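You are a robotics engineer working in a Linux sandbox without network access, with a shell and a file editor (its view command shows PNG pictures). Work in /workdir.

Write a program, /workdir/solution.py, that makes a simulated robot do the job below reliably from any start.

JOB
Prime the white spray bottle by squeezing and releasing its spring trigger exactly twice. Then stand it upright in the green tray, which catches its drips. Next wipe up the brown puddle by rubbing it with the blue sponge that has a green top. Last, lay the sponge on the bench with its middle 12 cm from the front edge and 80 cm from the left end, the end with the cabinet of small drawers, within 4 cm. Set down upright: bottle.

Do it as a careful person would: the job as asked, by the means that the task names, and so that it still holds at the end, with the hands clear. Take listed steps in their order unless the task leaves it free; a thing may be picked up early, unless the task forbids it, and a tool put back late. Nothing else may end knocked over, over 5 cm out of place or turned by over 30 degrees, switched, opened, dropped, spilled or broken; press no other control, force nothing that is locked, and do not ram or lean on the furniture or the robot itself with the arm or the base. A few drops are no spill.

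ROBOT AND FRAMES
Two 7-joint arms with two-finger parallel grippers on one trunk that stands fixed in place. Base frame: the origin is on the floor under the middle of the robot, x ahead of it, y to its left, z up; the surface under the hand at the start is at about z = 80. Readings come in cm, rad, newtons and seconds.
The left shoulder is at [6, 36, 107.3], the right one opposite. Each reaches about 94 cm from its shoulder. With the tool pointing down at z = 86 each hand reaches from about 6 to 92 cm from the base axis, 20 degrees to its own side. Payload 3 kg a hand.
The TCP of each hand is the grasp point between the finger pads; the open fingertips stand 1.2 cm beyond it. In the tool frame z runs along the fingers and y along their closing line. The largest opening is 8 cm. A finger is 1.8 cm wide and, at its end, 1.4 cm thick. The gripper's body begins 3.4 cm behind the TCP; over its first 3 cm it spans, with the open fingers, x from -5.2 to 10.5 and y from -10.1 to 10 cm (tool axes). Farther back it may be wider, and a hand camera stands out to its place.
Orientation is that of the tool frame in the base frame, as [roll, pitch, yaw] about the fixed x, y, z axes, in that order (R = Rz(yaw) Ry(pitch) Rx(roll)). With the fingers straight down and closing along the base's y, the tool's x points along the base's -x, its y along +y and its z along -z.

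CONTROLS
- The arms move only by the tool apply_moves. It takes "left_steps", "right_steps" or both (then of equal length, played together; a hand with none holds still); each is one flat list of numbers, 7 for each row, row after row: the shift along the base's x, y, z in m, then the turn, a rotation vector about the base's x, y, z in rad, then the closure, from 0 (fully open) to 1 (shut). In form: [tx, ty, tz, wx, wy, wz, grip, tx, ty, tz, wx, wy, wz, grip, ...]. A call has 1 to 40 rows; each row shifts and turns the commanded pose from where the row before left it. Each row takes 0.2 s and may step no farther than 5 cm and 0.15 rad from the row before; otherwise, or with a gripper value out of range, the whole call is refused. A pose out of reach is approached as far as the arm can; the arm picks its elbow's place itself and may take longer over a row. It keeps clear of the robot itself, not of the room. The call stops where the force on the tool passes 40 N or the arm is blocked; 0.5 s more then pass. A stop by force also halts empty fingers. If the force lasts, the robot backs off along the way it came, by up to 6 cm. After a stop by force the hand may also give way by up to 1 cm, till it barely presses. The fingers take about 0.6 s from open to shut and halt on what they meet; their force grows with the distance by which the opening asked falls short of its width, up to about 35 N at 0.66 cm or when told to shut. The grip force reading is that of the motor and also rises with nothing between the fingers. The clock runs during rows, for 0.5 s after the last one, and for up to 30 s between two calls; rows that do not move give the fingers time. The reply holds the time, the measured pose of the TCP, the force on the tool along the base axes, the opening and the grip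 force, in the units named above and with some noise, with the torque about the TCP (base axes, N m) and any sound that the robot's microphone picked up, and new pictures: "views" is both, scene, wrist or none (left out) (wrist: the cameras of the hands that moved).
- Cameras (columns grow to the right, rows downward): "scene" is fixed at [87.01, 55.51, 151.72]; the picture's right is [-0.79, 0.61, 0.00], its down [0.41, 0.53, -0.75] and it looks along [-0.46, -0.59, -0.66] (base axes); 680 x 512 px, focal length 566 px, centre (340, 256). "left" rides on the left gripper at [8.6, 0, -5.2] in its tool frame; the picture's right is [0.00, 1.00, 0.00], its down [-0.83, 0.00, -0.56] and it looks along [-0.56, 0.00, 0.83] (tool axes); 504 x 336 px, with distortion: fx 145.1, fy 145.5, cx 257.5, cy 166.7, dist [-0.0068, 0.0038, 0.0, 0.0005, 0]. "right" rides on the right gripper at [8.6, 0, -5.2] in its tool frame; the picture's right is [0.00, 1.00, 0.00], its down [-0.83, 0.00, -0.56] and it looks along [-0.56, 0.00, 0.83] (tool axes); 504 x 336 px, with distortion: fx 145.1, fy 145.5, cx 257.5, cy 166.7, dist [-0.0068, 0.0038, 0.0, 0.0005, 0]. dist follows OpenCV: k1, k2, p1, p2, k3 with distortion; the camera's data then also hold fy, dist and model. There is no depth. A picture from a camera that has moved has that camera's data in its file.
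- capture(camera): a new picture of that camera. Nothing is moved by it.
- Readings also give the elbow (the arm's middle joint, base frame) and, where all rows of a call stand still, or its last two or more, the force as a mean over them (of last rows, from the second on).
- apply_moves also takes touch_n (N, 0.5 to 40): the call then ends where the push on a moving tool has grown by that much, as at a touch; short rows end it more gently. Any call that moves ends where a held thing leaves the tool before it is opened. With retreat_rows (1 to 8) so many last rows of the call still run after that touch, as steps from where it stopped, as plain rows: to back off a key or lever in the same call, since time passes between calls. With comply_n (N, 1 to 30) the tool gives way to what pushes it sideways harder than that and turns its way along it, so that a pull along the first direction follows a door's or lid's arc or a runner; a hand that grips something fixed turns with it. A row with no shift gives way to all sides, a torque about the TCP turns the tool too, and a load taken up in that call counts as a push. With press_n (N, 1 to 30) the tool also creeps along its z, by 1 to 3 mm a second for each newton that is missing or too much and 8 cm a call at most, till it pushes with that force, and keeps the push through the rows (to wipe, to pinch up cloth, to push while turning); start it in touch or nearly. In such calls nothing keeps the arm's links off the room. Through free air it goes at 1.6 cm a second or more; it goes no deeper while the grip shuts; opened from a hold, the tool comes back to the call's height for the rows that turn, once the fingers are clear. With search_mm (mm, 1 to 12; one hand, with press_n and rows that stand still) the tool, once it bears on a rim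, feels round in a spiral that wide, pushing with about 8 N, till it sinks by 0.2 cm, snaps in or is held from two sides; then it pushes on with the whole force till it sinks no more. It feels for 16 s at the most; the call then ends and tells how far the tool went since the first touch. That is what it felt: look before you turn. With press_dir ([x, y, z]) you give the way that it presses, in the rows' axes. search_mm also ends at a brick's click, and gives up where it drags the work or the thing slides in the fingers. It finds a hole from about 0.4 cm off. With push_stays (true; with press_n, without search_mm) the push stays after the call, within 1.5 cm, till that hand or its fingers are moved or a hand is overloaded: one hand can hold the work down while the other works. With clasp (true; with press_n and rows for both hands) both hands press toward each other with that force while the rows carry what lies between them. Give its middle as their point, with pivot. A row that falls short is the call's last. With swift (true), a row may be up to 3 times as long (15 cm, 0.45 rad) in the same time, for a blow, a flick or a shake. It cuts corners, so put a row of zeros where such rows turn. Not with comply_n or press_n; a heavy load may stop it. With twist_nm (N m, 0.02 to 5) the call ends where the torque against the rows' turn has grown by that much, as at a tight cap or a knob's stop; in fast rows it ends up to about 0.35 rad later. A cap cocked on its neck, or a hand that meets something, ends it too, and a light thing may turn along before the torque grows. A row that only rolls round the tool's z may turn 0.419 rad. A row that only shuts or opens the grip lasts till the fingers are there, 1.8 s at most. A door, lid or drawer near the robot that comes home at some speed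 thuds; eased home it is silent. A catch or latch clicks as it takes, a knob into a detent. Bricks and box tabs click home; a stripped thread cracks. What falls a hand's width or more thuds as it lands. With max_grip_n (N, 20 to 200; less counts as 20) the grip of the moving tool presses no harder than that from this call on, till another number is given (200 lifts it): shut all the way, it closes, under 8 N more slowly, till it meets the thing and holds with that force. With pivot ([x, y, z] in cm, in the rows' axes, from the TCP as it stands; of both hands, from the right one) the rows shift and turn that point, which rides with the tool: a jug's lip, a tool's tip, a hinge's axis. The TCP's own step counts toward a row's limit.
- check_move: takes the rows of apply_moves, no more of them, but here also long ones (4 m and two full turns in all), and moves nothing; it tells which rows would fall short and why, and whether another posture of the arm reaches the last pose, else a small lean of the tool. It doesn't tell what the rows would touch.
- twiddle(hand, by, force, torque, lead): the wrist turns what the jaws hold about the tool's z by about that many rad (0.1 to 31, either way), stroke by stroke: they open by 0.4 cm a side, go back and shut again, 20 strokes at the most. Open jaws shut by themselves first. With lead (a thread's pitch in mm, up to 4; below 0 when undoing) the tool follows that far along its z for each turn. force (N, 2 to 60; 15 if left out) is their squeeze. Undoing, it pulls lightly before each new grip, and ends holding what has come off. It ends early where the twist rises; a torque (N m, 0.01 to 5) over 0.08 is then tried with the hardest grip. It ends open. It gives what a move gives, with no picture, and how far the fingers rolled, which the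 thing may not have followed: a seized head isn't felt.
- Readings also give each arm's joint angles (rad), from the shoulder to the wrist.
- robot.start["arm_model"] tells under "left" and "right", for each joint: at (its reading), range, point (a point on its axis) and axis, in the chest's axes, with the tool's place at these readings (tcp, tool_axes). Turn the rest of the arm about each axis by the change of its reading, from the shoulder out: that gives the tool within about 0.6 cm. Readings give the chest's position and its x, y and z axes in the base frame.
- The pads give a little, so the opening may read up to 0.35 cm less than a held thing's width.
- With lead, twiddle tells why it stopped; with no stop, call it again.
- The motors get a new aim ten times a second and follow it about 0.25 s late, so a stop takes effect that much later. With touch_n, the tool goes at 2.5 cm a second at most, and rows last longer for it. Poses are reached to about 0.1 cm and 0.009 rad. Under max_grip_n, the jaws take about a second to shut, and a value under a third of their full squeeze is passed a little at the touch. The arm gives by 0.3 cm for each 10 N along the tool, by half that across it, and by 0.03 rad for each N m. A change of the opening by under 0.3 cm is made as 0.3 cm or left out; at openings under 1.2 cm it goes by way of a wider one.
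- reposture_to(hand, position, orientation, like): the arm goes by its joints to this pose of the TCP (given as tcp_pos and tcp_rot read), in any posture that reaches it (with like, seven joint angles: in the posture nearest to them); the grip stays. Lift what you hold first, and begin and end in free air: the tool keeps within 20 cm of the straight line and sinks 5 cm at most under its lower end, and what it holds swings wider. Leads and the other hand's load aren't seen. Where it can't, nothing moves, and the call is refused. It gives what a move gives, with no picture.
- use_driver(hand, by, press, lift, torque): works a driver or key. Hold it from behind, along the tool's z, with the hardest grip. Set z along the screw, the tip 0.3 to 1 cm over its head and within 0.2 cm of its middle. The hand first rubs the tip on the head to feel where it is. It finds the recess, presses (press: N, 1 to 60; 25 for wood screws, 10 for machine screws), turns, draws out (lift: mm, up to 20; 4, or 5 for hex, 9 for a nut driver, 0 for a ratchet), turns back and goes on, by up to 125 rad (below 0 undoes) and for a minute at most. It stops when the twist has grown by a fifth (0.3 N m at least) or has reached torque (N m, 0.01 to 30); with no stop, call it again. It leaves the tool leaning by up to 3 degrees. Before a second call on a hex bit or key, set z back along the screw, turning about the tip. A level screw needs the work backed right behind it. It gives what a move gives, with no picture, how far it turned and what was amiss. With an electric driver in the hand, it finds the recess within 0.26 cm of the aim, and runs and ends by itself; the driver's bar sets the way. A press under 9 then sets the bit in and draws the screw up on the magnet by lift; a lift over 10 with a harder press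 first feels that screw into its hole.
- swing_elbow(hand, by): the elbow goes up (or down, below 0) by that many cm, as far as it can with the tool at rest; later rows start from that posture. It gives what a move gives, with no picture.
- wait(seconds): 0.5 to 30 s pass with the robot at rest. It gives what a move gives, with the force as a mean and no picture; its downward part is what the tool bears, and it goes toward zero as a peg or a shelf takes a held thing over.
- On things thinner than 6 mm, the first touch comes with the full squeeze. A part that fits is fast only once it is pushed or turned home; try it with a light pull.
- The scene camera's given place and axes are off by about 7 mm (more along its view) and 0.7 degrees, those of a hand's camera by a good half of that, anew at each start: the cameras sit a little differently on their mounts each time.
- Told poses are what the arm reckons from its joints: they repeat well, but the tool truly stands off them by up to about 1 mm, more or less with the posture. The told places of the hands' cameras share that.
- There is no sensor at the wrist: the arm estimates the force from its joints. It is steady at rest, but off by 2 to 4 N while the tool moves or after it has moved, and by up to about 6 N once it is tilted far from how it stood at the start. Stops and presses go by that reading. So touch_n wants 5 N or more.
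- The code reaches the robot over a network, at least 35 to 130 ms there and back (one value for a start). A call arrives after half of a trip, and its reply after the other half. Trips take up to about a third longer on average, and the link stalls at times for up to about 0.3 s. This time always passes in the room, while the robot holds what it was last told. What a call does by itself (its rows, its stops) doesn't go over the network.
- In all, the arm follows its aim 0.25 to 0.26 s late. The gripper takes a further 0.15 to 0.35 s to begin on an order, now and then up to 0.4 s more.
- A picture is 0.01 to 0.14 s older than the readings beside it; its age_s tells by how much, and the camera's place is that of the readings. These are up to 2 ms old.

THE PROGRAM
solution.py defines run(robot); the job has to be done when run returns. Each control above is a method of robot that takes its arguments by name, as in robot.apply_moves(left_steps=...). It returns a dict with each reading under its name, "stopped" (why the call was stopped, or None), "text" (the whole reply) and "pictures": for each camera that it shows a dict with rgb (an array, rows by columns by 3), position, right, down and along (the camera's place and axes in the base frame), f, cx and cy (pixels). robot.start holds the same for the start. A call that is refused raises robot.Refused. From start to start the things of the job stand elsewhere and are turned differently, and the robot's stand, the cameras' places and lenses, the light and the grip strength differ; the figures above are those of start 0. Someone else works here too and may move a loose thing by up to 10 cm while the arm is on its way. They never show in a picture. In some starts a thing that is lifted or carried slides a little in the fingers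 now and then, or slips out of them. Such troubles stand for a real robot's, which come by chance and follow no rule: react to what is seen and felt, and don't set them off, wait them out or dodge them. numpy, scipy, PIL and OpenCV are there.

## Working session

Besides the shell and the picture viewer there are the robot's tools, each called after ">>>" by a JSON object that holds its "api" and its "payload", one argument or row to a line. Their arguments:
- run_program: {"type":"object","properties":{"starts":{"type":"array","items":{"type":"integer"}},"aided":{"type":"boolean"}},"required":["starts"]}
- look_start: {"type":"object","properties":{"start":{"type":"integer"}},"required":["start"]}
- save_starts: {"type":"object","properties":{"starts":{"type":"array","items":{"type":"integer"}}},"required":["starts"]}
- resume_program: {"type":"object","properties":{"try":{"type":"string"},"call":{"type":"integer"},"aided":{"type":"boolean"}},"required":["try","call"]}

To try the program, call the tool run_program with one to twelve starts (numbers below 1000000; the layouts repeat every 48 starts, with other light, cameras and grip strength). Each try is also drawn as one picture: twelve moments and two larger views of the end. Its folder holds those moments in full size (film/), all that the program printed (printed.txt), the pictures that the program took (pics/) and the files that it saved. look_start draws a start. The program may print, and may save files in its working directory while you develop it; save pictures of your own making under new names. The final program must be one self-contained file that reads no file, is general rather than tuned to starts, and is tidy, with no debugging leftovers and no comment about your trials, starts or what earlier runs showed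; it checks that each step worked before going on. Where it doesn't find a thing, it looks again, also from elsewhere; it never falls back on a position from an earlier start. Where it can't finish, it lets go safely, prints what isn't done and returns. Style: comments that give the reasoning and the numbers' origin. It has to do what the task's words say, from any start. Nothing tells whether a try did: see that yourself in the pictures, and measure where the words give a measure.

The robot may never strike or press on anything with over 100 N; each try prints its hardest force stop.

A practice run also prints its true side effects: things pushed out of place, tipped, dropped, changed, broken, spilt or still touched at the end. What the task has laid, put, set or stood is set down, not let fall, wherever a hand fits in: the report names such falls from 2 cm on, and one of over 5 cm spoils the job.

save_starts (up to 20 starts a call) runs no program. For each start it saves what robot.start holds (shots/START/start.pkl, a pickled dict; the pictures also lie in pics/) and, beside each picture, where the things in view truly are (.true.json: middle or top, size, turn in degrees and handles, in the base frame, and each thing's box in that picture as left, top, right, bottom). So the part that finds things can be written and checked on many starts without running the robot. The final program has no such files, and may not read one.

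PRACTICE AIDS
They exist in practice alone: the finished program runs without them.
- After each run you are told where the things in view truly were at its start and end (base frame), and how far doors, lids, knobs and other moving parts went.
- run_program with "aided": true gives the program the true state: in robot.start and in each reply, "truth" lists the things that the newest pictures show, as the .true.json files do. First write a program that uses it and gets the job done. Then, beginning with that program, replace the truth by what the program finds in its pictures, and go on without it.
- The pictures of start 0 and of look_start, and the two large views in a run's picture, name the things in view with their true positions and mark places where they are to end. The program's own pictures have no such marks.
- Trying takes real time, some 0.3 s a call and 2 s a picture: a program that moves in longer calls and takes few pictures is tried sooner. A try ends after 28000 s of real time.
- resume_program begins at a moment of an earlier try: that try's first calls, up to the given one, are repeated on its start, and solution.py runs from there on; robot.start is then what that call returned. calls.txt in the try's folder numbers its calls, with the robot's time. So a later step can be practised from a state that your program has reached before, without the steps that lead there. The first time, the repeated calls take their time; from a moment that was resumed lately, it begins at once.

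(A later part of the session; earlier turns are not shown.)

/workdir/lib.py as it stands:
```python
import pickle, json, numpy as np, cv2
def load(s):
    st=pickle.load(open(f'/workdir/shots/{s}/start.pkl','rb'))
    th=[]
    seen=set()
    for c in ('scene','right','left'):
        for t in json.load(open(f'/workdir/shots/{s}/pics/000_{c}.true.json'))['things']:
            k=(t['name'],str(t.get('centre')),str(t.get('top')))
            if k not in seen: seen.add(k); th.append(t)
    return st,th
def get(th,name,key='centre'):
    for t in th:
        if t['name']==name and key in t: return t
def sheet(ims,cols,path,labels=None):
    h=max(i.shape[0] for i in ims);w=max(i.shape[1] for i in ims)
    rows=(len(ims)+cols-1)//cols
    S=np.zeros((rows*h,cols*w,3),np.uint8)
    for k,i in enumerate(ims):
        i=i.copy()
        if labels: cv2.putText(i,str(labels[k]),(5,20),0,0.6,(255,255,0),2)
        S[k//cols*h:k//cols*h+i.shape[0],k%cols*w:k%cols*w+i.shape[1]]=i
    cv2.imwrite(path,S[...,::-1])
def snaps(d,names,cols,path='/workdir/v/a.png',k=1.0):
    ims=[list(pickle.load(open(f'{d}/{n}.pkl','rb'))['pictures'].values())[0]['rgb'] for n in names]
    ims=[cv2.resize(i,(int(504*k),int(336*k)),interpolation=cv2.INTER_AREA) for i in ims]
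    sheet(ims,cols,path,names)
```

```bash
cd /workdir; cat parts/20_kin.py parts/30_robot.py
```

```text
# ---------------------------------------------------------------------------- planning

class Kinematics:
    """One arm's joint chain, to choose a posture in which a whole path is within reach."""

    def __init__(self, model, chest):
        self.rest = np.array(model["at"])
        self.low, self.high = np.array(model["range"]).T
        self.low[3] = 0.45      # the elbow is straight here; beyond, it would bend backward
        self.points = chest.place(model["point"])
        self.joint_axes = np.array(model["axis"]) @ chest.axes.T
        self.joint_axes /= np.linalg.norm(self.joint_axes, axis=1, keepdims=True)
        tool_axes = Rotation.from_matrix(np.array(model["tool_axes"]).T).as_matrix()
        self.tool = chest.holding(Pose(np.array(model["tcp"]), tool_axes))
        self.shoulder = self.points[0]

    def forward(self, angles):
        """The tool's pose, and a point on each joint's axis with that axis."""
        link, points, axes = Pose(np.zeros(3), np.eye(3)), [], []
        turns = rotation(self.joint_axes * (angles - self.rest)[:, None])
        for point, axis, turn in zip(self.points, self.joint_axes, turns):
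            points.append(link.place(point))
            axes.append(link.axes @ axis)
            link = link.holding(Pose(point - turn @ point, turn))
        return link.holding(self.tool), np.array(points), np.array(axes)

    def solve(self, pose, angles, settle=0):
        """Joint angles for a pose by damped least squares, or None. During the first
        `settle` steps the spare freedom is used to ease the joints away from their limits."""
        for n in range(settle + 25):
            tool, points, axes = self.forward(angles)
            # Lengths count in units of 30 cm, about a link, to weigh like angles.
            error = np.r_[(pose.position - tool.position) / 30, turn_between(tool.axes, pose.axes)]
            if n >= settle and np.abs(error).max() < 0.003:
                return angles
            jacobian = np.vstack([np.cross(axes, tool.position - points).T / 30, axes.T])
            step = jacobian.T @ np.linalg.solve(jacobian @ jacobian.T + 0.003 * np.eye(6), error)
            if n < settle:
                spare = np.linalg.svd(jacobian)[2][-1]
                ease = np.exp(2 * (self.low - angles)) - np.exp(2 * (angles - self.high))
                ease[2] -= 0.15 * angles[2]     # an untwisted upper arm keeps the elbow up
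                step += spare * (spare @ ease)
            angles = np.clip(angles + step / max(1, 2 * np.abs(step).max()), self.low, self.high)
        return None

    def room(self, angles, bottle):
        """Angle left to the nearest joint limit; -1 if the links come near bench or bottle."""
        tool, points, _ = self.forward(angles)
        elbow, wrist, flange = points[3], points[4], points[6]
        links = np.vstack([np.linspace(elbow, wrist, 6), flange])
        # Links are up to 8 cm in radius. Things on the bench's front half are under 5 cm high.
        if elbow[2] < BENCH_Z + 28 or links[:, 2].min() < BENCH_Z + 14:
            return -1.0
        # The other arm's column stands where this one's would in a mirror.
        if np.linalg.norm((links - self.shoulder * [1, -1, 1])[:, :2], axis=1).min() < 27:
            return -1.0
        if bottle is not None:
            top = bottle.position + UP * 20
            offsets = links[:-1] - top
            offsets[:, 2] = np.maximum(offsets[:, 2], 0)
            if np.linalg.norm(offsets, axis=1).min() < 14:
                return -1.0
        return min((angles - self.low).min(), (self.high - angles).min())

    def follow(self, path, angles, bottle=None):
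        """Least room along straight lines through the poses, and the angles at their end."""
        least = self.room(angles, bottle)
        for one, other in itertools.pairwise(path):
            count = steps_between(one, other, 7, 0.4)
            for n in range(1, count + 1):
                angles = self.solve(one.toward(other, n / count), angles) if least > 0 else None
                if angles is None:
                    return -1.0, None
                least = min(least, self.room(angles, bottle))
        return least, angles

    def postures(self, pose):
        """Distinct easy postures for a pose: wrist straight or bent aside, hand either way."""
        found = []
        for forearm, roll in itertools.product((0.0, 1.4, -1.4), (-2.2, 0.6)):
            angles = self.solve(pose, np.array([0, 0.3, 0, 1.8, forearm, 1.2, roll]), settle=20)
            if angles is not None and all(np.abs(angles - old).max() > 0.5 for old in found):
                found.append(angles)
        return found

    def entry(self, pose):
        """A pose high over the given one, where the arm can change posture: the tool may sink
        5 cm and the hand is 10 cm wide, which still clears the bottle's 22.5 cm. It is drawn in
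        so that the wrist (21 cm behind the TCP) stays well within reach at that height."""
        high = pose.shifted(UP * (BENCH_Z + 40 - pose.position[2]))
        outward = (high.back(21).position - self.shoulder) * [1, 1, 0]
        return high.shifted(-outward * max(0.0, 1 - 62 / np.linalg.norm(outward)))


@dataclass
class Plan:
    """A way to work on the bottle: which hand, its pose in the bottle's frame, the poses that
    it has to pass from its entry on, its posture there, and how easy it all is."""
    hand: str
    grip: Pose
    path: list
    angles: np.ndarray
    merit: float
    turn: float = 0.0       # of the bottle, while it is carried


# Points all over the hand's given outline, and its open fingertips.
HAND_HULL = np.vstack([box((-5.2, 0, 5, 10.5), (-10, -5, 0, 5, 10), (-3.4, -9.0)),
                       box((0,), (-5, 5), (1.2,))])


def hand_passes(one, other, bottle):
    """Whether the hand keeps 3 cm off the bottle on a straight move between two poses."""
    points = bottle.local([one.toward(other, n / 8).place(HAND_HULL) for n in range(9)])
    return not ((np.linalg.norm(points[..., :2], axis=-1) < 8) & (points[..., 2] < 25.5)).any()


def plan_path(arm, hand, grip, way_in, onward, bottle):
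    """The plan in the posture that leaves the joints most room (its merit), or None."""
    entry = arm.entry(way_in[0])
    if not hand_passes(entry, way_in[0], bottle):
        return None
    plans = []
    for angles in arm.postures(way_in[-1]):
        room, first = arm.follow([*way_in[::-1], entry], angles, bottle)
        if room > 0.15:
            room = min(room, arm.follow([way_in[-1], *onward], angles)[0])
            plans.append(Plan(hand, grip, [entry, *way_in, *onward], first, room))
    return max((plan for plan in plans if plan.merit > 0.15), key=lambda p: p.merit, default=None)


# The trigger's front lies 4.7 cm ahead of the neck's axis and the collar's back 1.6 cm behind
# it; the jaws come in midway. At a height of 15.9 cm the 1.8 cm wide fingers bear on both and
# pass 1.3 cm under the head's tail. A slight downward slope lifts the wrist off the bench.
SQUEEZE_POINT = np.array([1.5, 0.0, 15.9])
SQUEEZE_SLOPE = np.radians(8)
STAND_OFF = 16.0        # out of the bottle's way even if it is moved by 10 cm


def squeeze_plans(arms, bottle, least_merit):
    """Ways to take trigger and collar between the jaws from one side, the easiest first."""
    plans = []
    for hand, side, roll in itertools.product(HANDS, (1, -1), (1, -1)):
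        fingers = np.array([0, side * np.cos(SQUEEZE_SLOPE), -np.sin(SQUEEZE_SLOPE)])
        grip = Pose(SQUEEZE_POINT, tool_frame(fingers, np.array([roll, 0.0, 0.0])))
        grip = grip.back(0.3)       # the pads' middle lies that far beyond the TCP
        pose = bottle.holding(grip)
        plan = plan_path(arms[hand], hand, grip, [pose.back(STAND_OFF), pose], [], bottle)
        if plan:
            # The back of the bench has tall things and a shelf, so the wrist had better stay
            # in front. A camera on top of the hand sees the bottle's lit side.
            depth = max(0.0, pose.back(STAND_OFF + 21).position[0] - 80)
            plan.merit = min(plan.merit, 0.7) - 0.02 * depth + 0.1 * (grip.axes[2, 0] > 0)
            plans.append(plan)
    return sorted((plan for plan in plans if plan.merit > least_merit), key=lambda p: -p.merit)


def head_grip(facing, lean):
    """The jaws across the head's flat sides, over the neck so that the bottle hangs plumb.

    With facing = pi the camera is on the nozzle's side and sees the orange parts. A leaning
    hand is drawn back until the head stays 3 cm short of the palm (which begins at 3.4 cm).
    """
    grip = Pose(np.array([0.0, 0.0, 20.2]), hand_down(facing, lean))
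    head = np.vstack([points for _, points in BOTTLE.parts[-3:]])
    return grip.back(max(0.0, -grip.local(head)[:, 2].min() - 3.0))


def way_to_head(arm, grasp):
    """Two poses aside of the head, from which collar and trigger show under it; then one
    with the fingertips 2 cm over the head; then the grasp."""
    inward = np.sign(grasp.local(arm.shoulder)[1]) * grasp.axes[:, 1]
    return [grasp.shifted(UP * up + inward * aside) for up, aside in ((10, 11), (5.5, 8), (5.5, 0), (0, 0))]


def turns_onto(start, end):
    """Turns that line a thing's long side up with that of the goal, the smallest first."""
    least = wrap(end.yaw - start.yaw, np.pi)
    return [least, least - np.copysign(np.pi, least)]


def carry_plans(arms, bottle, goal, turns):
    """Ways to take the bottle by its head and stand it at the goal, the easiest first. The
    hand leans only where it could not reach that far otherwise."""
    for leans in ([0.0], [0.35, -0.35], [0.7, -0.7]):
        plans = []
        for hand, facing, lean, turn in itertools.product(HANDS, (np.pi, 0.0), leans, turns):
            grip = head_grip(facing, lean)
            stops = [bottle.position + share * (goal.position - bottle.position) for share in (0, 0.5, 1)]
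            onward = [standing(*stop[:2], bottle.yaw + turn * n / 2).holding(grip).shifted(UP * 5)
                      for n, stop in enumerate(stops)]
            way_in = way_to_head(arms[hand], bottle.holding(grip))
            plan = plan_path(arms[hand], hand, grip, way_in, [*onward, onward[-1].shifted(-UP * 5)], bottle)
            if plan:
                plan.merit = min(plan.merit, 0.4) + 0.1 * facing - 0.03 * abs(turn)
                plan.turn = turn
                plans.append(plan)
        yield from sorted(plans, key=lambda plan: -plan.merit)


# ------------------------------------------------------------------------------- robot

def posed(x, y, z, yaw, lean=0.0):
    return Pose(np.array([x, y, z], float), hand_down(yaw, lean))


def row_between(one, other):
    return np.r_[other.position - one.position, turn_between(one.axes, other.axes)]


HIGH = BENCH_Z + 40
PARKED = {"right": posed(42, -58, HIGH, 0), "left": posed(42, 58, HIGH, 0)}
# From each of these a hand's camera takes in some 60 by 140 cm of the bench.
VANTAGES = {
    "right": [posed(65, -22, HIGH, 0), posed(56, -42, HIGH, 0.7), posed(56, 0, HIGH, -0.6)],
    "left": [posed(60, 20, HIGH, 0), posed(56, 0, HIGH, 0.6), posed(56, 42, HIGH, -0.7)],
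}
CORNER_VANTAGES = [posed(60, 72, HIGH, np.pi / 2, 0.25), posed(54, 80, HIGH, 1.3, 0.35)]


class Body:
    """The robot's controls in terms of poses, with a check on each move."""

    def __init__(self, robot):
        self.robot = robot
        self.state = robot.start
        chest = Pose(np.array(self.state["chest position"]), np.array(self.state["chest axes"]).T)
        self.arms = {hand: Kinematics(self.state["arm_model"][hand], chest) for hand in HANDS}
        self.grey = {name: white_balance(p["rgb"]) for name, p in self.state["pictures"].items()}
        self.mounts = {}
        self.closure = dict.fromkeys(HANDS, 0.0)
        self.clicks = 0

    def pose(self, hand):
        return Pose(np.array(self.state[hand + "_tcp_pos"]),
                    Rotation.from_euler("xyz", self.state[hand + "_tcp_rot"]).as_matrix())

    def angles(self, hand):
        return np.array(self.state[hand + "_joint angles"])

    def width(self, hand):
        return self.state[hand + "_gripper_width"]

    def squeeze_force(self, hand):
        return self.state[hand + "_grip_force"]

    def call(self, control, **arguments):
        """Runs a control and returns why it stopped, or None."""
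        try:
            self.state = getattr(self.robot, control)(**arguments)
        except self.robot.Refused as refusal:
            raise Trouble(f"{control} was refused: {refusal}") from refusal
        self.clicks += "click" in str(self.state.get("heard", ""))
        return self.state["stopped"]

    def steps(self, hand, rows):
        """Rows of (shift in cm, turn) as the robot takes them, with the grip as it is."""
        return {hand + "_steps": [float(value) for row in rows
                                  for value in (*row[:3] / 100, *row[3:], self.closure[hand])]}

    def play(self, hand, rows, **options):
        for first in range(0, len(rows), 40):
            stopped = self.call("apply_moves", **self.steps(hand, rows[first:first + 40]), **options)
            if stopped:
                return stopped
        return None

    def rows_to(self, hand, target, speed):
        """A straight move that starts and ends softly; its peak speed is `speed` cm/s."""
        now = self.pose(hand)
        count = steps_between(now, target, speed * 0.2 * 2 / np.pi, 0.09)
        shares = np.diff(1 - np.cos(np.linspace(0, np.pi, count + 1))) / 2
        return np.outer(shares, row_between(now, target))

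    def in_reach(self, hand, path):
        """The robot's own check of a path, which also knows of the other arm."""
        rows = [row_between(*pair) for pair in itertools.pairwise([self.pose(hand), *path])]
        return "fall short" not in self.robot.check_move(**self.steps(hand, rows))["text"]

    def at(self, hand, target, slack=0.4):
        return steps_between(self.pose(hand), target, slack, slack / 10) == 1

    def move(self, hand, target, speed=20.0):
        """Goes straight to a pose through free air."""
        for _ in range(2):
            stopped = self.play(hand, np.vstack([self.rows_to(hand, target, speed), np.zeros(6)]))
            if stopped:
                raise Trouble(f"the {hand} hand was {stopped}")
            if self.at(hand, target):
                return
        if not self.at(hand, target, 1.0):
            raise Trouble(f"the {hand} hand can't reach its place")

    def feel(self, hand, target, force=6.0):
        """Creeps toward a pose; True if it met something. The force reading is off by up to
        4 N in motion, so a touch counts only if a second try gets no farther."""
        for attempt in range(4):
            before = self.pose(hand).position
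            if not self.play(hand, self.rows_to(hand, target, 4.0), touch_n=force):
                return False
            if attempt and np.linalg.norm(self.pose(hand).position - before) < 0.25:
                break
        return True

    def grip(self, hand, width):
        """Sets the opening. A yielding thing can end the call early, so a wait follows."""
        self.closure[hand] = 1 - width / OPEN
        self.play(hand, np.zeros((3, 6)))
        self.call("wait", seconds=0.5)

    def rise(self, hand):
        """Up to the height at which nothing on the bench is in the way: first straight up, as
        far as the arm goes, until the lowest part of the hand is over the bottle's top."""
        now = self.pose(hand)
        if now.position[2] < HIGH - 3:
            missing = BENCH_Z + 25 - now.place(HAND_HULL)[:, 2].min()
            if missing > 1:
                self.play(hand, self.rows_to(hand, now.shifted(UP * missing), 20.0))
            self.move(hand, self.arms[hand].entry(now))

    def travel(self, hand, target, angles=None):
        """Takes the empty hand to a high pose, in the given or else the plainest posture."""
        if angles is None:
            seed = np.array([0, 0, 0, 2.0, 0, 1.1, 0])
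            angles = self.arms[hand].solve(target, seed, settle=10)
            angles = seed if angles is None else angles
        if self.at(hand, target, 1.0) and np.abs(self.angles(hand) - angles).max() < 0.5:
            return
        self.rise(hand)
        stopped = self.call("reposture_to", hand=hand, position=target.position.tolist(),
                            orientation=Rotation.from_matrix(target.axes).as_euler("xyz").tolist(),
                            like=angles.tolist())
        if stopped or not self.at(hand, target, 2.0):
            raise Trouble(f"the {hand} arm did not get into its posture")

    def take_turn(self, hand):
        """Parks the other arm, so that this one has the bench to itself."""
        other = HANDS[1 - HANDS.index(hand)]
        self.travel(other, PARKED[other])

    def enter(self, plans):
        """Goes to the entry of the first plan that proves to be in reach; None if none does."""
        for plan in itertools.islice(plans, 4):
            self.take_turn(plan.hand)
            try:
                self.travel(plan.hand, plan.path[0], plan.angles)
            except Trouble as trouble:
                print(trouble)
                continue
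            if self.in_reach(plan.hand, plan.path[1:]):
                return plan
        return None

    def picture(self, camera):
        return self.robot.capture(camera=camera)["pictures"][camera]

    def look(self, camera):
        """A new view; in a hand's view the hand itself counts as not seen."""
        view = View(self.picture(camera), self.grey[camera], self.mounts.get(camera, np.zeros(4)))
        if camera in HANDS:
            view.hide(self.pose(camera).place(solid) for solid in hand_solids(self.width(camera)))
        return view

    def calibrate(self, hand):
        """Measures the camera's mount, from pictures with different things behind the pads."""
        pictures = [self.robot.start["pictures"][hand]]
        for place in (PARKED[hand], *VANTAGES[hand]):
            if len(pictures) > 1:
                self.take_turn(hand)
            self.travel(hand, place)
            pictures.append(self.picture(hand))
            error = mount_error(pictures, self.pose(hand))
            if error is not None:
                self.mounts[hand] = error
                return
        print(f"The {hand} camera's mount could not be measured; its told place is used.")
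```

```bash
cd /workdir; cat parts/40_job.py
```

```text
# --------------------------------------------------------------------------------- job

STROKES = 2
TRIES = 8               # for each step, before it is given up
TRAY_FLOOR = 0.3        # over the bench
TRAY_INSIDE = np.array([6.8, 4.3])      # half length and half width of that floor
TRAY_OUTSIDE = np.array([7.5, 5.0])
OVER_BENCH = 1.2        # the bottle is carried so low that it stays standing if it slips out
OVER_RIM = 3.1          # the rim is 2.2 cm high
SPONGE_PLACE = np.array([12.0, -80.0, 0.0])     # from the bench's front left corner
SPONGE_GRIP_Z = 2.2     # the fingertips then stay 1 cm over the bench
SPONGE_SQUEEZED = 2.8   # foam squashed this far holds well and keeps a broad underside
WIPE_FORCE = 6.0
CELL = 0.15             # of the grid on which wet spots are noted; about a pixel
TRAY_POINTS = box(np.linspace(-7, 7, 8), np.linspace(-4.5, 4.5, 6), (1.5,))


def stands_in(bottle, tray):
    foot = tray.local(bottle.place(BOTTLE.parts[0][1]))[:, :2]
    return bool((np.abs(foot) < TRAY_INSIDE + 0.3).all())


def place_in(tray, yaw):
    """Where the bottle is to stand, heading about that way: along the tray and a little back,
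    so that the nozzle, which drips, is well over the tray too."""
    yaw += wrap(tray.yaw - yaw, np.pi)
    return standing(*(tray.position - 0.7 * heading(yaw))[:2], yaw)


def by_tray(bottle, tray):
    """Whether the bottle's foot is over the tray or within 1.5 cm of it."""
    foot = tray.local(bottle.place(BOTTLE.parts[0][1]))[:, :2]
    return bool((np.abs(foot) < TRAY_OUTSIDE + 1.5).all(1).any())


def next_stage(here, target, turn, tray):
    """The end of the next stage of a carry, and the height for it. The bottle goes low as far
    as it can; over the tray the stages are short, so that a slide is noticed before it harms."""
    count = int(max(gap(here, target), abs(turn) / 0.15)) + 1       # steps of 1 cm or 0.15 rad
    places = np.linspace(here.position, target.position, count + 1)
    poses = [standing(x, y, here.yaw + turn * n / count) for n, (x, y, _) in enumerate(places)]
    clear = list(itertools.takewhile(lambda pose: not by_tray(pose, tray), poses[:13]))
    if len(clear) > 2 or len(clear) == len(poses):
        return clear[-1], OVER_BENCH
    return poses[:7][-1], OVER_RIM


def aligned(seen, expected, shape):
    """Of the poses in which a thing looks the same, the one turned least from the expected."""
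    return standing(*seen.position[:2], expected.yaw + wrap(seen.yaw - expected.yaw, shape.period))


def check_unmoved(shape, seen, expected, slack):
    if not seen:
        raise Trouble(f"the {shape.name} is not where it was")
    if gap(seen, expected) > slack or abs(wrap(seen.yaw - expected.yaw, shape.period)) > 0.35:
        raise Trouble(f"the {shape.name} has been moved")


def hand_clearance(poses, bottle):
    """Room between the upright bottle and a hand that points down, low over the bench."""
    # Discs (x, y, radius) that cover the hand's body, its wrist and its camera.
    discs = np.array([[0, -7.5, 3.5], [0, 7.5, 3.5], [0, 0, 7.0], [8.5, 0, 2.5]])
    centres = np.array([pose.place(discs * [1, 1, 0]) for pose in poses])
    return (np.linalg.norm((centres - bottle.position)[..., :2], axis=-1) - discs[:, 2]).min() - 6


def rubbing_path(spots, yaw):
    """Places for the sponge's middle that rub to and fro over all the spots. The strokes run
    across the sponge, in lanes at most 4 cm apart, less than half of its length."""
    frame = standing(0, 0, yaw)
    local = spots @ frame.axes[:2, :2]
    middle, half = (local.max(0) + local.min(0)) / 2, np.ptp(local, axis=0) / 2
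    spread, stroke = max(half[0] - 2.0, 0.0), max(half[1], 3.0)
    lanes = np.linspace(-spread, spread, 1 + int(np.ceil(spread / 2)))
    corners = [(0, 0)] + [(lane, side * stroke) for lane in lanes for side in (-1, 1, -1)] + [(0, 0)]
    return [frame.place([*(middle + corner), 0]) for corner in corners]


class Job(Body):
    """The task's steps. Each starts from what is known and seen, so it can be run again."""

    def __init__(self, robot):
        super().__init__(robot)
        self.strokes = 0
        self.bottle = None      # where these were last seen
        self.tray = None
        self.corner = None
        self.puddle = None      # all of it, as first seen
        self.wet = None         # what is left of it
        self.scene_first = True
        self.restagings = 0

    # ------------------------------------------------------------------------- looking

    def look_for(self, shape, camera):
        """A view in which, unless it is sought, the bottle with its colours is left out."""
        view = self.look(camera)
        if shape is not BOTTLE and self.bottle:
            view.hide(BOTTLE.solids(self.bottle))
        return view

    def find(self, shape, hand):
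        """Looks for a thing from one vantage after another, then with the other hand."""
        for looker in sorted(HANDS, key=lambda other: other != hand):
            self.take_turn(looker)
            for vantage in VANTAGES[looker]:
                self.travel(looker, vantage)
                found = search(self.look_for(shape, looker), shape)
                if found:
                    return found
        raise Trouble(f"the {shape.name} is not to be seen")

    def find_bottle(self):
        """The scene camera may be off by 4 cm, but it sees the bottle from the side, where
        the orange shows. It takes turns with the hands, in case one of them is misled."""
        if not self.bottle and self.scene_first:
            for hand in HANDS:
                self.travel(hand, PARKED[hand])
            self.bottle, self.scene_first = search(self.look("scene"), BOTTLE), False
        if not self.bottle:
            self.scene_first = True
            self.bottle = self.find(BOTTLE, "right")

    def follow_bottle(self, hand, slack):
        """Looks again from close by: someone may have moved the bottle meanwhile."""
        expected, self.bottle = self.bottle, track(self.look(hand), BOTTLE, self.bottle)
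        check_unmoved(BOTTLE, self.bottle, expected, slack)

    def get_ready(self):
        for hand in HANDS:
            self.rise(hand)
        for hand in HANDS:
            if hand not in self.mounts:
                self.calibrate(hand)

    # ------------------------------------------------------------------------- priming

    def prime(self):
        while self.strokes < STROKES:
            self.find_bottle()
            plan = self.enter(squeeze_plans(self.arms, self.bottle, 0.3))
            if plan:
                self.pump(plan)
            else:
                self.restage(lambda pose: squeeze_plans(self.arms, pose, 0.6))

    def pump(self, plan):
        """Works the trigger of the standing bottle by shutting the jaws on trigger and collar."""
        hand = plan.hand
        for distance, slack in ((STAND_OFF, 5.0), (8.0, 1.5), (4.0, 1.0)):
            self.move(hand, self.bottle.holding(plan.grip).back(distance))
            self.follow_bottle(hand, slack)
        self.move(hand, self.bottle.holding(plan.grip).back(4.0))
        try:
            if self.feel(hand, self.bottle.holding(plan.grip), 5.0):
                raise Trouble("the fingers met something beside the trigger")
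            while self.strokes < STROKES:
                self.stroke(plan)
        finally:
            self.leave_trigger(plan)

    def stroke(self, plan):
        """One squeeze and release. Trigger and collar span 6.3 cm at rest and about 4.9 cm at
        the stop, where the pump clicks; without the trigger the jaws would close to 3.2 cm."""
        clicks = self.clicks
        self.grip(plan.hand, 0.0)
        at_stop = 4.2 < self.width(plan.hand) < 5.3
        self.grip(plan.hand, OPEN)
        if self.clicks == clicks and not at_stop:
            raise Trouble("the trigger was not pulled home")
        self.strokes += 1
        # Both jaws move but only the trigger yields, so the bottle walks on by half its travel.
        self.bottle = self.bottle.holding(on_bench([0.7, 0, 0]))
        self.centre_on_trigger(plan)

    def centre_on_trigger(self, plan):
        """Keeps the open jaws evenly round the bottle, so that it leans on neither finger."""
        for _ in range(4):
            self.move(plan.hand, self.bottle.holding(plan.grip), speed=3.0)
            if self.bottle_shift(plan.hand) < 0.25:
                return

    def leave_trigger(self, plan):
        """Draws the fingers out, watching that they don't take the bottle along."""
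        for _ in range(3):
            self.move(plan.hand, self.pose(plan.hand).back(3.0), speed=4.0)
            if self.bottle_shift(plan.hand) < 1.0:
                break
            self.centre_on_trigger(plan)
        self.move(plan.hand, self.pose(plan.hand).back(STAND_OFF - 3.0))

    def bottle_shift(self, hand):
        """Takes a close look at the bottle; returns how far it is from where it was thought."""
        thought, seen = self.bottle, refine(self.look(hand), BOTTLE, self.bottle)
        if seen.match > BOTTLE.least_match:
            self.bottle = seen
        return gap(thought, self.bottle)

    # ---------------------------------------------------------------- moving the bottle

    def restage(self, handy):
        """Turns or shifts the bottle as little as will make it `handy` for the arms."""
        self.restagings += 1
        if self.restagings > TRIES:
            raise Trouble("the bottle can't be stood within reach")
        self.survey()
        self.tray, sponge = self.find(TRAY, "right"), self.find(SPONGE, "left")
        changes = itertools.product((0, -5, 5, -10, -15), (0, -6, 6), (0, 0.6, -0.6, 1.2, -1.2))
        for dx, dy, turn in sorted(changes, key=lambda c: np.hypot(*c[:2]) / 10 + abs(c[2]))[1:]:
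            goal = standing(*self.bottle.position[:2] + [dx, dy], self.bottle.yaw + turn)
            # Clear of the edge, of the clutter that begins 28 cm behind it, and of the things.
            free = (6 < self.corner.local(goal.position)[0] < 24
                    and not by_tray(goal, self.tray) and gap(goal, sponge) > 11
                    and np.linalg.norm(self.puddle - goal.position[:2], axis=1).min() > 6)
            plan = free and handy(goal) and self.enter(carry_plans(self.arms, self.bottle, goal, [turn]))
            if plan:
                self.approach_bottle(plan)
                self.move_bottle(plan, goal)
                return
        raise Trouble("the bottle stands out of reach")

    def stand_in_tray(self):
        def plans_from(pose):
            return carry_plans(self.arms, pose, self.tray, turns_onto(pose, self.tray))

        for _ in range(TRIES):
            self.find_bottle()
            self.tray = self.find(TRAY, "right")
            plan = self.enter(plans_from(self.bottle))
            if not plan:
                self.restage(lambda pose: any(plans_from(pose)))
                continue
            self.approach_bottle(plan)
            if stands_in(self.bottle, self.tray):
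                self.rise(plan.hand)
                return
            self.move_bottle(plan)
        raise Trouble("the bottle does not stand in the tray")

    def way_to_head(self, plan):
        return way_to_head(self.arms[plan.hand], self.bottle.holding(plan.grip))

    def approach_bottle(self, plan):
        for n, slack in enumerate((5.0, 1.5)):
            self.move(plan.hand, self.way_to_head(plan)[n])
            self.follow_bottle(plan.hand, slack)

    def move_bottle(self, plan, goal=None):
        """Takes the bottle by its head and stands it at the goal, or else in the tray."""
        hand = plan.hand
        over, grasp = self.way_to_head(plan)[2:]
        self.move(hand, over)
        if self.feel(hand, grasp):
            raise Trouble("the fingers met something over the bottle")
        trail = []
        try:
            self.grip(hand, 0.0)
            self.carry_bottle(plan, goal, trail)
            # The tray's floor is 0.3 cm high and its rim 2.2 cm.
            if self.lower_bottle(plan) > 1.5:
                raise Trouble("the bottle came down on something")
        except Trouble:
            self.take_back(plan, trail)
            raise
        finally:
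            self.let_go(hand)

    def holds_bottle(self, hand):
        return 1.9 < self.width(hand) < 2.9 and self.squeeze_force(hand) > 10     # 2.4 cm head

    def held_bottle(self, plan):
        if not self.holds_bottle(plan.hand):
            raise Trouble("the bottle is not in the fingers")
        return self.pose(plan.hand).holding(plan.grip.inverse())

    def see_held_bottle(self, plan):
        """Notes where the bottle hangs and, if it shows, where the tray is. Returns how far
        the bottle has slid down in the fingers."""
        view = self.look(plan.hand)
        down = slide(view, self.held_bottle(plan))
        if down > 0.4:      # the fit tends to fall short by that much
            plan.grip = plan.grip.shifted(UP * (down + 0.4))
        self.bottle = self.held_bottle(plan)
        view.hide(BOTTLE.solids(self.bottle))
        if view.shows(self.tray.place(TRAY_POINTS)) > 0.45:
            seen = track(view, TRAY, self.tray)
            if not seen:
                raise Trouble("the tray is not where it was")
            self.tray = aligned(seen, self.tray, TRAY)
        return down

    def carry_bottle(self, plan, goal, trail):
        """Takes the held bottle over the goal in stages, with a look after each. `trail` gets
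        the way back to the last place that had nothing under the bottle."""
        last_yaw, turn = self.bottle.yaw + plan.turn, plan.turn
        for _ in range(20):
            slid = self.see_held_bottle(plan) > 0.4
            here = standing(*self.bottle.position[:2], self.bottle.yaw)
            if not by_tray(here, self.tray):
                trail.clear()
                if slid:
                    raise Trouble("the bottle has slid in the fingers and needs a new grip")
            target = goal or place_in(self.tray, last_yaw)
            turn += wrap(target.yaw - here.yaw - turn)
            if gap(here, target) < 0.5 and abs(turn) < 0.1:
                return
            there, height = next_stage(here, target, turn, self.tray)
            trail.append(here)
            if self.bottle.position[2] < BENCH_Z + height - 0.3:
                self.move(plan.hand, here.shifted(UP * height).holding(plan.grip), speed=8.0)
            self.move(plan.hand, there.shifted(UP * height).holding(plan.grip), speed=10.0)
            turn -= wrap(there.yaw - here.yaw)
        raise Trouble("the bottle could not be brought over its place")

    def lower_bottle(self, plan):
        """Lowers the bottle till it bears on something; returns how high over the bench."""
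        hang = self.held_bottle(plan).position[2] - BENCH_Z
        self.feel(plan.hand, self.pose(plan.hand).shifted(-UP * (hang + 1.5)))
        bottle = self.held_bottle(plan)
        self.bottle = standing(*bottle.position[:2], bottle.yaw)
        return bottle.position[2] - BENCH_Z

    def take_back(self, plan, trail):
        """After a mishap, stands the bottle on a free spot if it is still in the fingers."""
        try:
            here = self.held_bottle(plan)
            if here.position[2] > BENCH_Z + 1.5 or by_tray(here, self.tray):
                for pose in [standing(*here.position[:2], here.yaw), *trail[::-1]]:
                    self.move(plan.hand, pose.shifted(UP * (OVER_RIM + 0.7)).holding(plan.grip), speed=10.0)
        except Trouble as trouble:
            print(trouble)
        if self.holds_bottle(plan.hand):
            self.lower_bottle(plan)
        else:
            self.bottle = None

    def let_go(self, hand):
        self.grip(hand, OPEN)
        self.move(hand, self.pose(hand).shifted(UP * 5.0), speed=10.0)

    # -------------------------------------------------------------------------- sponge

    def survey(self):
        """Finds what does not move: the bench's corner and the puddle."""
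        self.take_turn("left")
        for vantage in CORNER_VANTAGES:
            if not self.corner:
                self.travel("left", vantage)
                self.corner = bench_corner(self.look("left"))
        if not self.corner:
            raise Trouble("the bench's corner is not to be seen")
        # The puddle is the largest brown patch on the bare front 28 cm of the bench.
        xs, ys = self.corner.position[0] + np.arange(0, 28, 0.25), np.arange(-45, 70, 0.25)
        for vantage in VANTAGES["left"]:
            if self.puddle is None:
                self.travel("left", vantage)
                largest = max(brown_patches(self.look_for(None, "left"), xs, ys), key=len, default=[])
                if len(largest) * 0.25 ** 2 > 8:        # cm2; leads and stains are smaller
                    self.puddle = largest
        if self.puddle is None:
            raise Trouble("the puddle is not to be seen")

    def wet_spots(self):
        """What is wet in and round the puddle's place, from two sides because of glare."""
        middle = self.puddle.mean(0)
        xs, ys = (np.arange(value - 9, value + 9, CELL) for value in middle)
        spots = [np.empty((0, 2))]
        # With the TCP 27 cm up, the hand just clears the bottle.
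        poses = [posed(middle[0] + 3, middle[1] + aside, BENCH_Z + 27, 0.0) for aside in (8, -4)]
        self.travel("left", self.arms["left"].entry(poses[0]))
        for pose in poses:
            self.move("left", pose)
            spots += [p for p in brown_patches(self.look_for(None, "left"), xs, ys) if len(p) >= 4]
        return np.unique(np.vstack(spots), axis=0)

    def handy_yaws(self, place, yaws):
        """Those headings of the left hand, pointing down at a place, that its wrist allows."""
        arm = self.arms["left"]
        outward = np.arctan2(*(place - arm.shoulder)[1::-1])
        # The last joint reads about the hand's heading less that of the arm.
        yaws = [outward + wrap(yaw - outward + 0.8) - 0.8 for yaw in yaws]
        return [yaw for yaw in yaws if arm.low[6] + 0.4 < yaw - outward < arm.high[6] - 0.4]

    def pick_sponge(self):
        """Takes the sponge across its width; returns the hand's heading."""
        hand = "left"
        sponge = self.find(SPONGE, hand)
        self.take_turn(hand)
        grasps = {yaw: Pose(sponge.position + UP * SPONGE_GRIP_Z, hand_down(yaw))
                  for yaw in self.handy_yaws(sponge.position, [sponge.yaw, sponge.yaw + np.pi])}
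        yaw = max(grasps, key=lambda y: min(hand_clearance([grasps[y]], self.bottle), 3) - abs(y + 0.4))
        grip = sponge.inverse().holding(grasps[yaw])
        self.travel(hand, self.arms[hand].entry(grasps[yaw]))
        for distance, slack in ((14.0, 3.0), (4.5, 1.5)):
            self.move(hand, sponge.holding(grip).back(distance))
            seen = track(self.look_for(SPONGE, hand), SPONGE, sponge)
            check_unmoved(SPONGE, seen, sponge, slack)
            sponge = aligned(seen, sponge, SPONGE)
        self.move(hand, sponge.holding(grip).back(4.5))
        if self.feel(hand, sponge.holding(grip)):
            raise Trouble("the fingers met something over the sponge")
        self.grip(hand, SPONGE_SQUEEZED)
        return yaw

    def holds_sponge(self):
        return self.squeeze_force("left") > 3.0        # empty jaws at this opening read about 0

    def check_sponge_held(self):
        if not self.holds_sponge():
            raise Trouble("the sponge is not in the fingers")

    def carry_sponge(self, place, yaw_now, yaw):
        """Lifts the sponge 2 cm, enough for the flat things about, and takes it over a place."""
        start = self.pose("left").position
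        for share in (0.0, 0.5, 1.0):
            self.check_sponge_held()
            x, y = (start + share * (place - start))[:2]
            height = BENCH_Z + SPONGE_GRIP_Z + 2.0
            self.move("left", posed(x, y, height, yaw_now + share * (yaw - yaw_now)), speed=12.0)
        self.check_sponge_held()

    def lower_sponge(self):
        now = self.pose("left")
        self.feel("left", now.shifted(UP * (BENCH_Z + SPONGE_GRIP_Z - 0.4 - now.position[2])), 5.0)

    def rub(self, yaw_now):
        """Rubs over what is wet, with the hand turned so that it stays clear of the bottle."""
        def merit(yaw):
            poses = [Pose(place, hand_down(yaw)) for place in rubbing_path(self.wet, yaw)]
            return min(hand_clearance(poses, self.bottle), 3) - 0.2 * abs(yaw - yaw_now)

        middle = np.r_[self.wet.mean(0), BENCH_Z]
        yaw = max(self.handy_yaws(middle, yaw_now + np.arange(12) * np.pi / 6), key=merit)
        path = rubbing_path(self.wet, yaw)
        self.carry_sponge(path[0], yaw_now, yaw)
        self.lower_sponge()
        rows = []
        for one, other in itertools.pairwise(path):
            count = int(np.linalg.norm(other - one) / 1.6) + 1      # up to 8 cm/s
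            rows += [np.r_[(other - one) / count, 0, 0, 0]] * count
        for _ in range(2):
            stopped = self.play("left", rows, press_n=WIPE_FORCE)
            self.check_sponge_held()
            if stopped:
                raise Trouble(f"the rubbing was {stopped}")
        return yaw

    def use_sponge(self, rubbing):
        """Takes the sponge, rubs with it if asked to, and lays it in its place."""
        yaw = self.pick_sponge()
        try:
            if rubbing:
                yaw = self.rub(yaw)
            self.carry_sponge(self.corner.place(SPONGE_PLACE), yaw, np.clip(yaw, -2.5, 1.0))
        finally:
            if self.holds_sponge():
                self.lower_sponge()
            self.let_go("left")

    def wipe(self):
        """Rubs until the place is dry. The sponge is laid aside for each check, since in the
        hand it would hide the place from the camera."""
        self.survey()
        if self.wet is None:
            self.wet = np.vstack([self.puddle, self.wet_spots()])
        for _ in range(3):
            self.use_sponge(rubbing=True)
            self.wet = self.wet_spots()
            if not len(self.wet):
                return
        # Specks under 1 cm2 in all that three rubbings leave are marks in the wood.
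        if len(self.wet) * CELL ** 2 > 1.0:
            raise Trouble("some of the puddle is left")

    def lay_sponge(self):
        goal = Pose(self.corner.place(SPONGE_PLACE), np.eye(3))
        for _ in range(TRIES):
            # Half of the allowed 4 cm is left for the error of seeing.
            if gap(self.find(SPONGE, "left"), goal) < 2.0:
                return
            self.use_sponge(rubbing=False)
        raise Trouble("the sponge does not lie in its place")

    # ------------------------------------------------------------------------ the whole

    def attempt(self, step):
        """Runs a step until it works; False if it never does."""
        for _ in range(TRIES):
            try:
                step()
                return True
            except Trouble as trouble:
                print(f"{step.__name__}: {trouble}")
                try:
                    for hand in HANDS:
                        self.rise(hand)
                except Trouble as further:
                    print(f"while clearing the hands: {further}")
        return False


def run(robot):
    job = Job(robot)
    steps = [job.get_ready, job.prime, job.stand_in_tray, job.wipe, job.lay_sponge]
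    for n, step in enumerate(steps):
        if not job.attempt(step):
            print("Not done:", ", ".join(left.__name__ for left in steps[n:]))
            return
    print("Done.")
```

```bash
cd /workdir; cat parts/90_dev.py build.sh sm.sh lg.sh; cat show.py
```

```text
# ---- development wrapper
import pickle as _pk, traceback as _tb, sys as _sys, time as _time
_log=open('log.txt','w')
_print=print
def L(*a): _log.write(' '.join(str(x) for x in a)+'\n');_log.flush()
def print(*a): _print(*a);L('PRINT',*a)
np.set_printoptions(precision=2,suppress=True,linewidth=200)
_T={}
def _true(name):
    T=_T.get('t')
    if not T: return None
    if isinstance(T,dict):T=T.get('things',T)
    key={'bottle':'bench cleaner bottle','tray':'passed parts tray','sponge':'sponge'}[name]
    for t in T:
        if t['name']==key and ('centre' in t or 'top' in t):
            c=np.array(t.get('centre') or t['top'],float)
            if name=='bottle':
                a=np.radians(t['yaw']+180);c=c-.85*heading(a);c[2]-=11.25;return c,a,t['tilt']
            c[2]=80
            return c,(np.radians(t['yaw']) if 'yaw' in t else None),t.get('top_z')
class _R:
    def __init__(s,r): s.r=r;s.start=r.start;s.Refused=r.Refused;s.n=0
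    def __getattr__(s,k):
        def f(**a):
            s.n+=1
            r=getattr(s.r,k)(**a)
            if r.get('truth'):_T['t']=r['truth']
            st=[x.name for x in _tb.extract_stack()[:-1] if x.name not in('call','play','attempt','run','_run','<module>','picture')][-3:]
            if k=='capture':
                _T['pic']=s.n
                _pk.dump(dict(pic=r['pictures'][a['camera']],cam=a['camera'],truth=r.get('truth'),state={q:v for q,v in _T['job'].state.items() if q not in('pictures','truth')},mount=_T['job'].mounts.get(a['camera']),grey=_T['job'].grey[a['camera']],st=st),open(f'p{s.n:03d}.pkl','wb'))
            elif k=='check_move': L(s.n,'check',r['text'][:140])
            else:
                h=a.get('hand') or ('left' if 'left_steps' in a else 'right' if 'right_steps' in a else _T.get('h','right'));_T['h']=h
                L(s.n,r['t'],'/'.join(st),k[:5],h[0],r[h+'_tcp_pos'],'F',r[h+'_force'],'w',r[h+'_gripper_width'],'g',r[h+'_grip_force'],r.get('heard') or '',(r['stopped'] or '')[:90])
            return r
        return f
def _wrap(fn,label):
    def g(view,shape,*a,**k):
        _T['d']=_T.get('d',0)+1
        try: f=fn(view,shape,*a,**k)
        finally: _T['d']-=1
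        if _T['d']==0:
            t=_true(shape.name.split()[-1])
            L('   ',label,_T.get('pic'),shape.name,f and (f'{f.position} yaw {np.degrees(f.yaw):.0f} tilt {np.degrees(np.arccos(min(1,f.axes[2,2]))):.0f} m {f.match:.2f}'),
              '' if not t else f'TRUE {t[0]} {t[2]}'+(f' ERR {f.position-t[0]} '+(f'{np.degrees(wrap(f.yaw-t[1],shape.period)):.0f}' if t[1] is not None else '') if f else ''))
        return f
    return g
search=_wrap(search,'search');track=_wrap(track,'track');refine=_wrap(refine,'refine')
_sl=slide
def slide(view,pose):
    r=_sl(view,pose);t=_true('bottle');L('    slide',_T.get('pic'),r,'' if not t else f'true off {t[0]-pose.position} tilt {t[2]} yaw {np.degrees(wrap(t[1]-pose.yaw)):.0f}');return r
_init=Job.__init__
def _i(s,r): _init(s,r);_T['job']=s
Job.__init__=_i
_ws=Job.wet_spots
def _w(s,*a,**k):
    r=_ws(s,*a,**k);L('    wet',_T.get('pic'),None if r is None else (len(r),r.mean(0) if len(r) else ''));return r
Job.wet_spots=_w
_run=run
def run(robot):
    t=_time.process_time()
    try: _run(_R(robot))
    finally:
        j=_T['job'];L('mounts {} corner',j.corner and (j.corner.position,j.corner.yaw),'clicks',j.clicks,'strokes',j.strokes,'puddle',None if j.puddle is None else (j.puddle.min(0),j.puddle.max(0)),'cpu',_time.process_time()-t)
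cd /workdir
cat parts/00_head.py parts/10_vision.py parts/20_kin.py parts/30_robot.py parts/40_job.py > solution.py
[ "$1" = dev ] && cat parts/90_dev.py >> solution.py
python3 -m py_compile solution.py
# short summary of runs: prints, stops, slides, misses, last line
for d in "$@"; do echo "== $d"; sh lg.sh $d 190 | grep -E 'PRINT|thud|left the tool|passed its|fall short|None( |$)|slide [0-9]+ [^0]|slide [0-9]+ 0\.[57]| wet [0-9]|mounts' | grep -vE 'None ERR|PRINT Done' | sed -E 's/mounts \{.*\} corner/corner/; s/np.float64//g; s/array//g' | head -${N:-14}; done
# compact log view
sed -E 's/ F \[[^]]*, ([^],]*)\]/ Fz \1/; s/ TRUE \[[^]]*\]//; s/ +/ /g' "$1"/log.txt | grep -v ' wait ' | cut -c1-${2:-170}
import pickle,sys,numpy as np
np.set_printoptions(precision=2,suppress=True,linewidth=200)
exec(''.join(open(f'/workdir/parts/{n}.py').read() for n in('00_head','10_vision')))
from lib import *
def things(d):
    T=d['truth'] or []
    return T.get('things',T) if isinstance(T,dict) else T
def toolof(d,c=None):
    c=c or d['cam'];s=d['state'];return Pose(np.array(s[c+'_tcp_pos']),Rotation.from_euler('xyz',s[c+'_tcp_rot']).as_matrix())
def view(d):
    v=View(d['pic'],d['grey'],d['mount'] if d['mount'] is not None else np.zeros(4))
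    if d['cam']!='scene': v.hide(toolof(d).place(s) for s in hand_solids(d['state'][d['cam']+'_gripper_width']))
    return v
def tb(d):
    t=get(things(d),'bench cleaner bottle')
    if not t: return None
    a=np.radians(t['yaw']+180);c=np.array(t['centre'])-.85*heading(a);c[2]-=11.2
    return Pose(c,rotation(UP*a))
def pk(a):
    import glob
    r,n=a.split(':');return pickle.load(open(glob.glob(f'/workdir/runs/{r}')[0]+f'/p{int(n):03d}.pkl','rb'))
def drawn(d,poses=(),dim=True):
    v=view(d);im=d['pic']['rgb'].copy()
    if dim: im[v.seen==0]=im[v.seen==0]//2+np.array([0,0,60],np.uint8)
    for sh,p in poses:
        for s in sh.solids(p): cv2.polylines(im,[cv2.convexHull(np.round(v.project(s)).astype(np.int32))],True,(255,0,255),1)
    return im
if __name__=='__main__':
    ims=[]
    for a in sys.argv[1:]:
        d=pk(a);b=tb(d);ims.append(drawn(d,[(BOTTLE,b)] if b and '-n' not in sys.argv else []))
    sheet(ims,3,'/workdir/v/a.png',sys.argv[1:])
```

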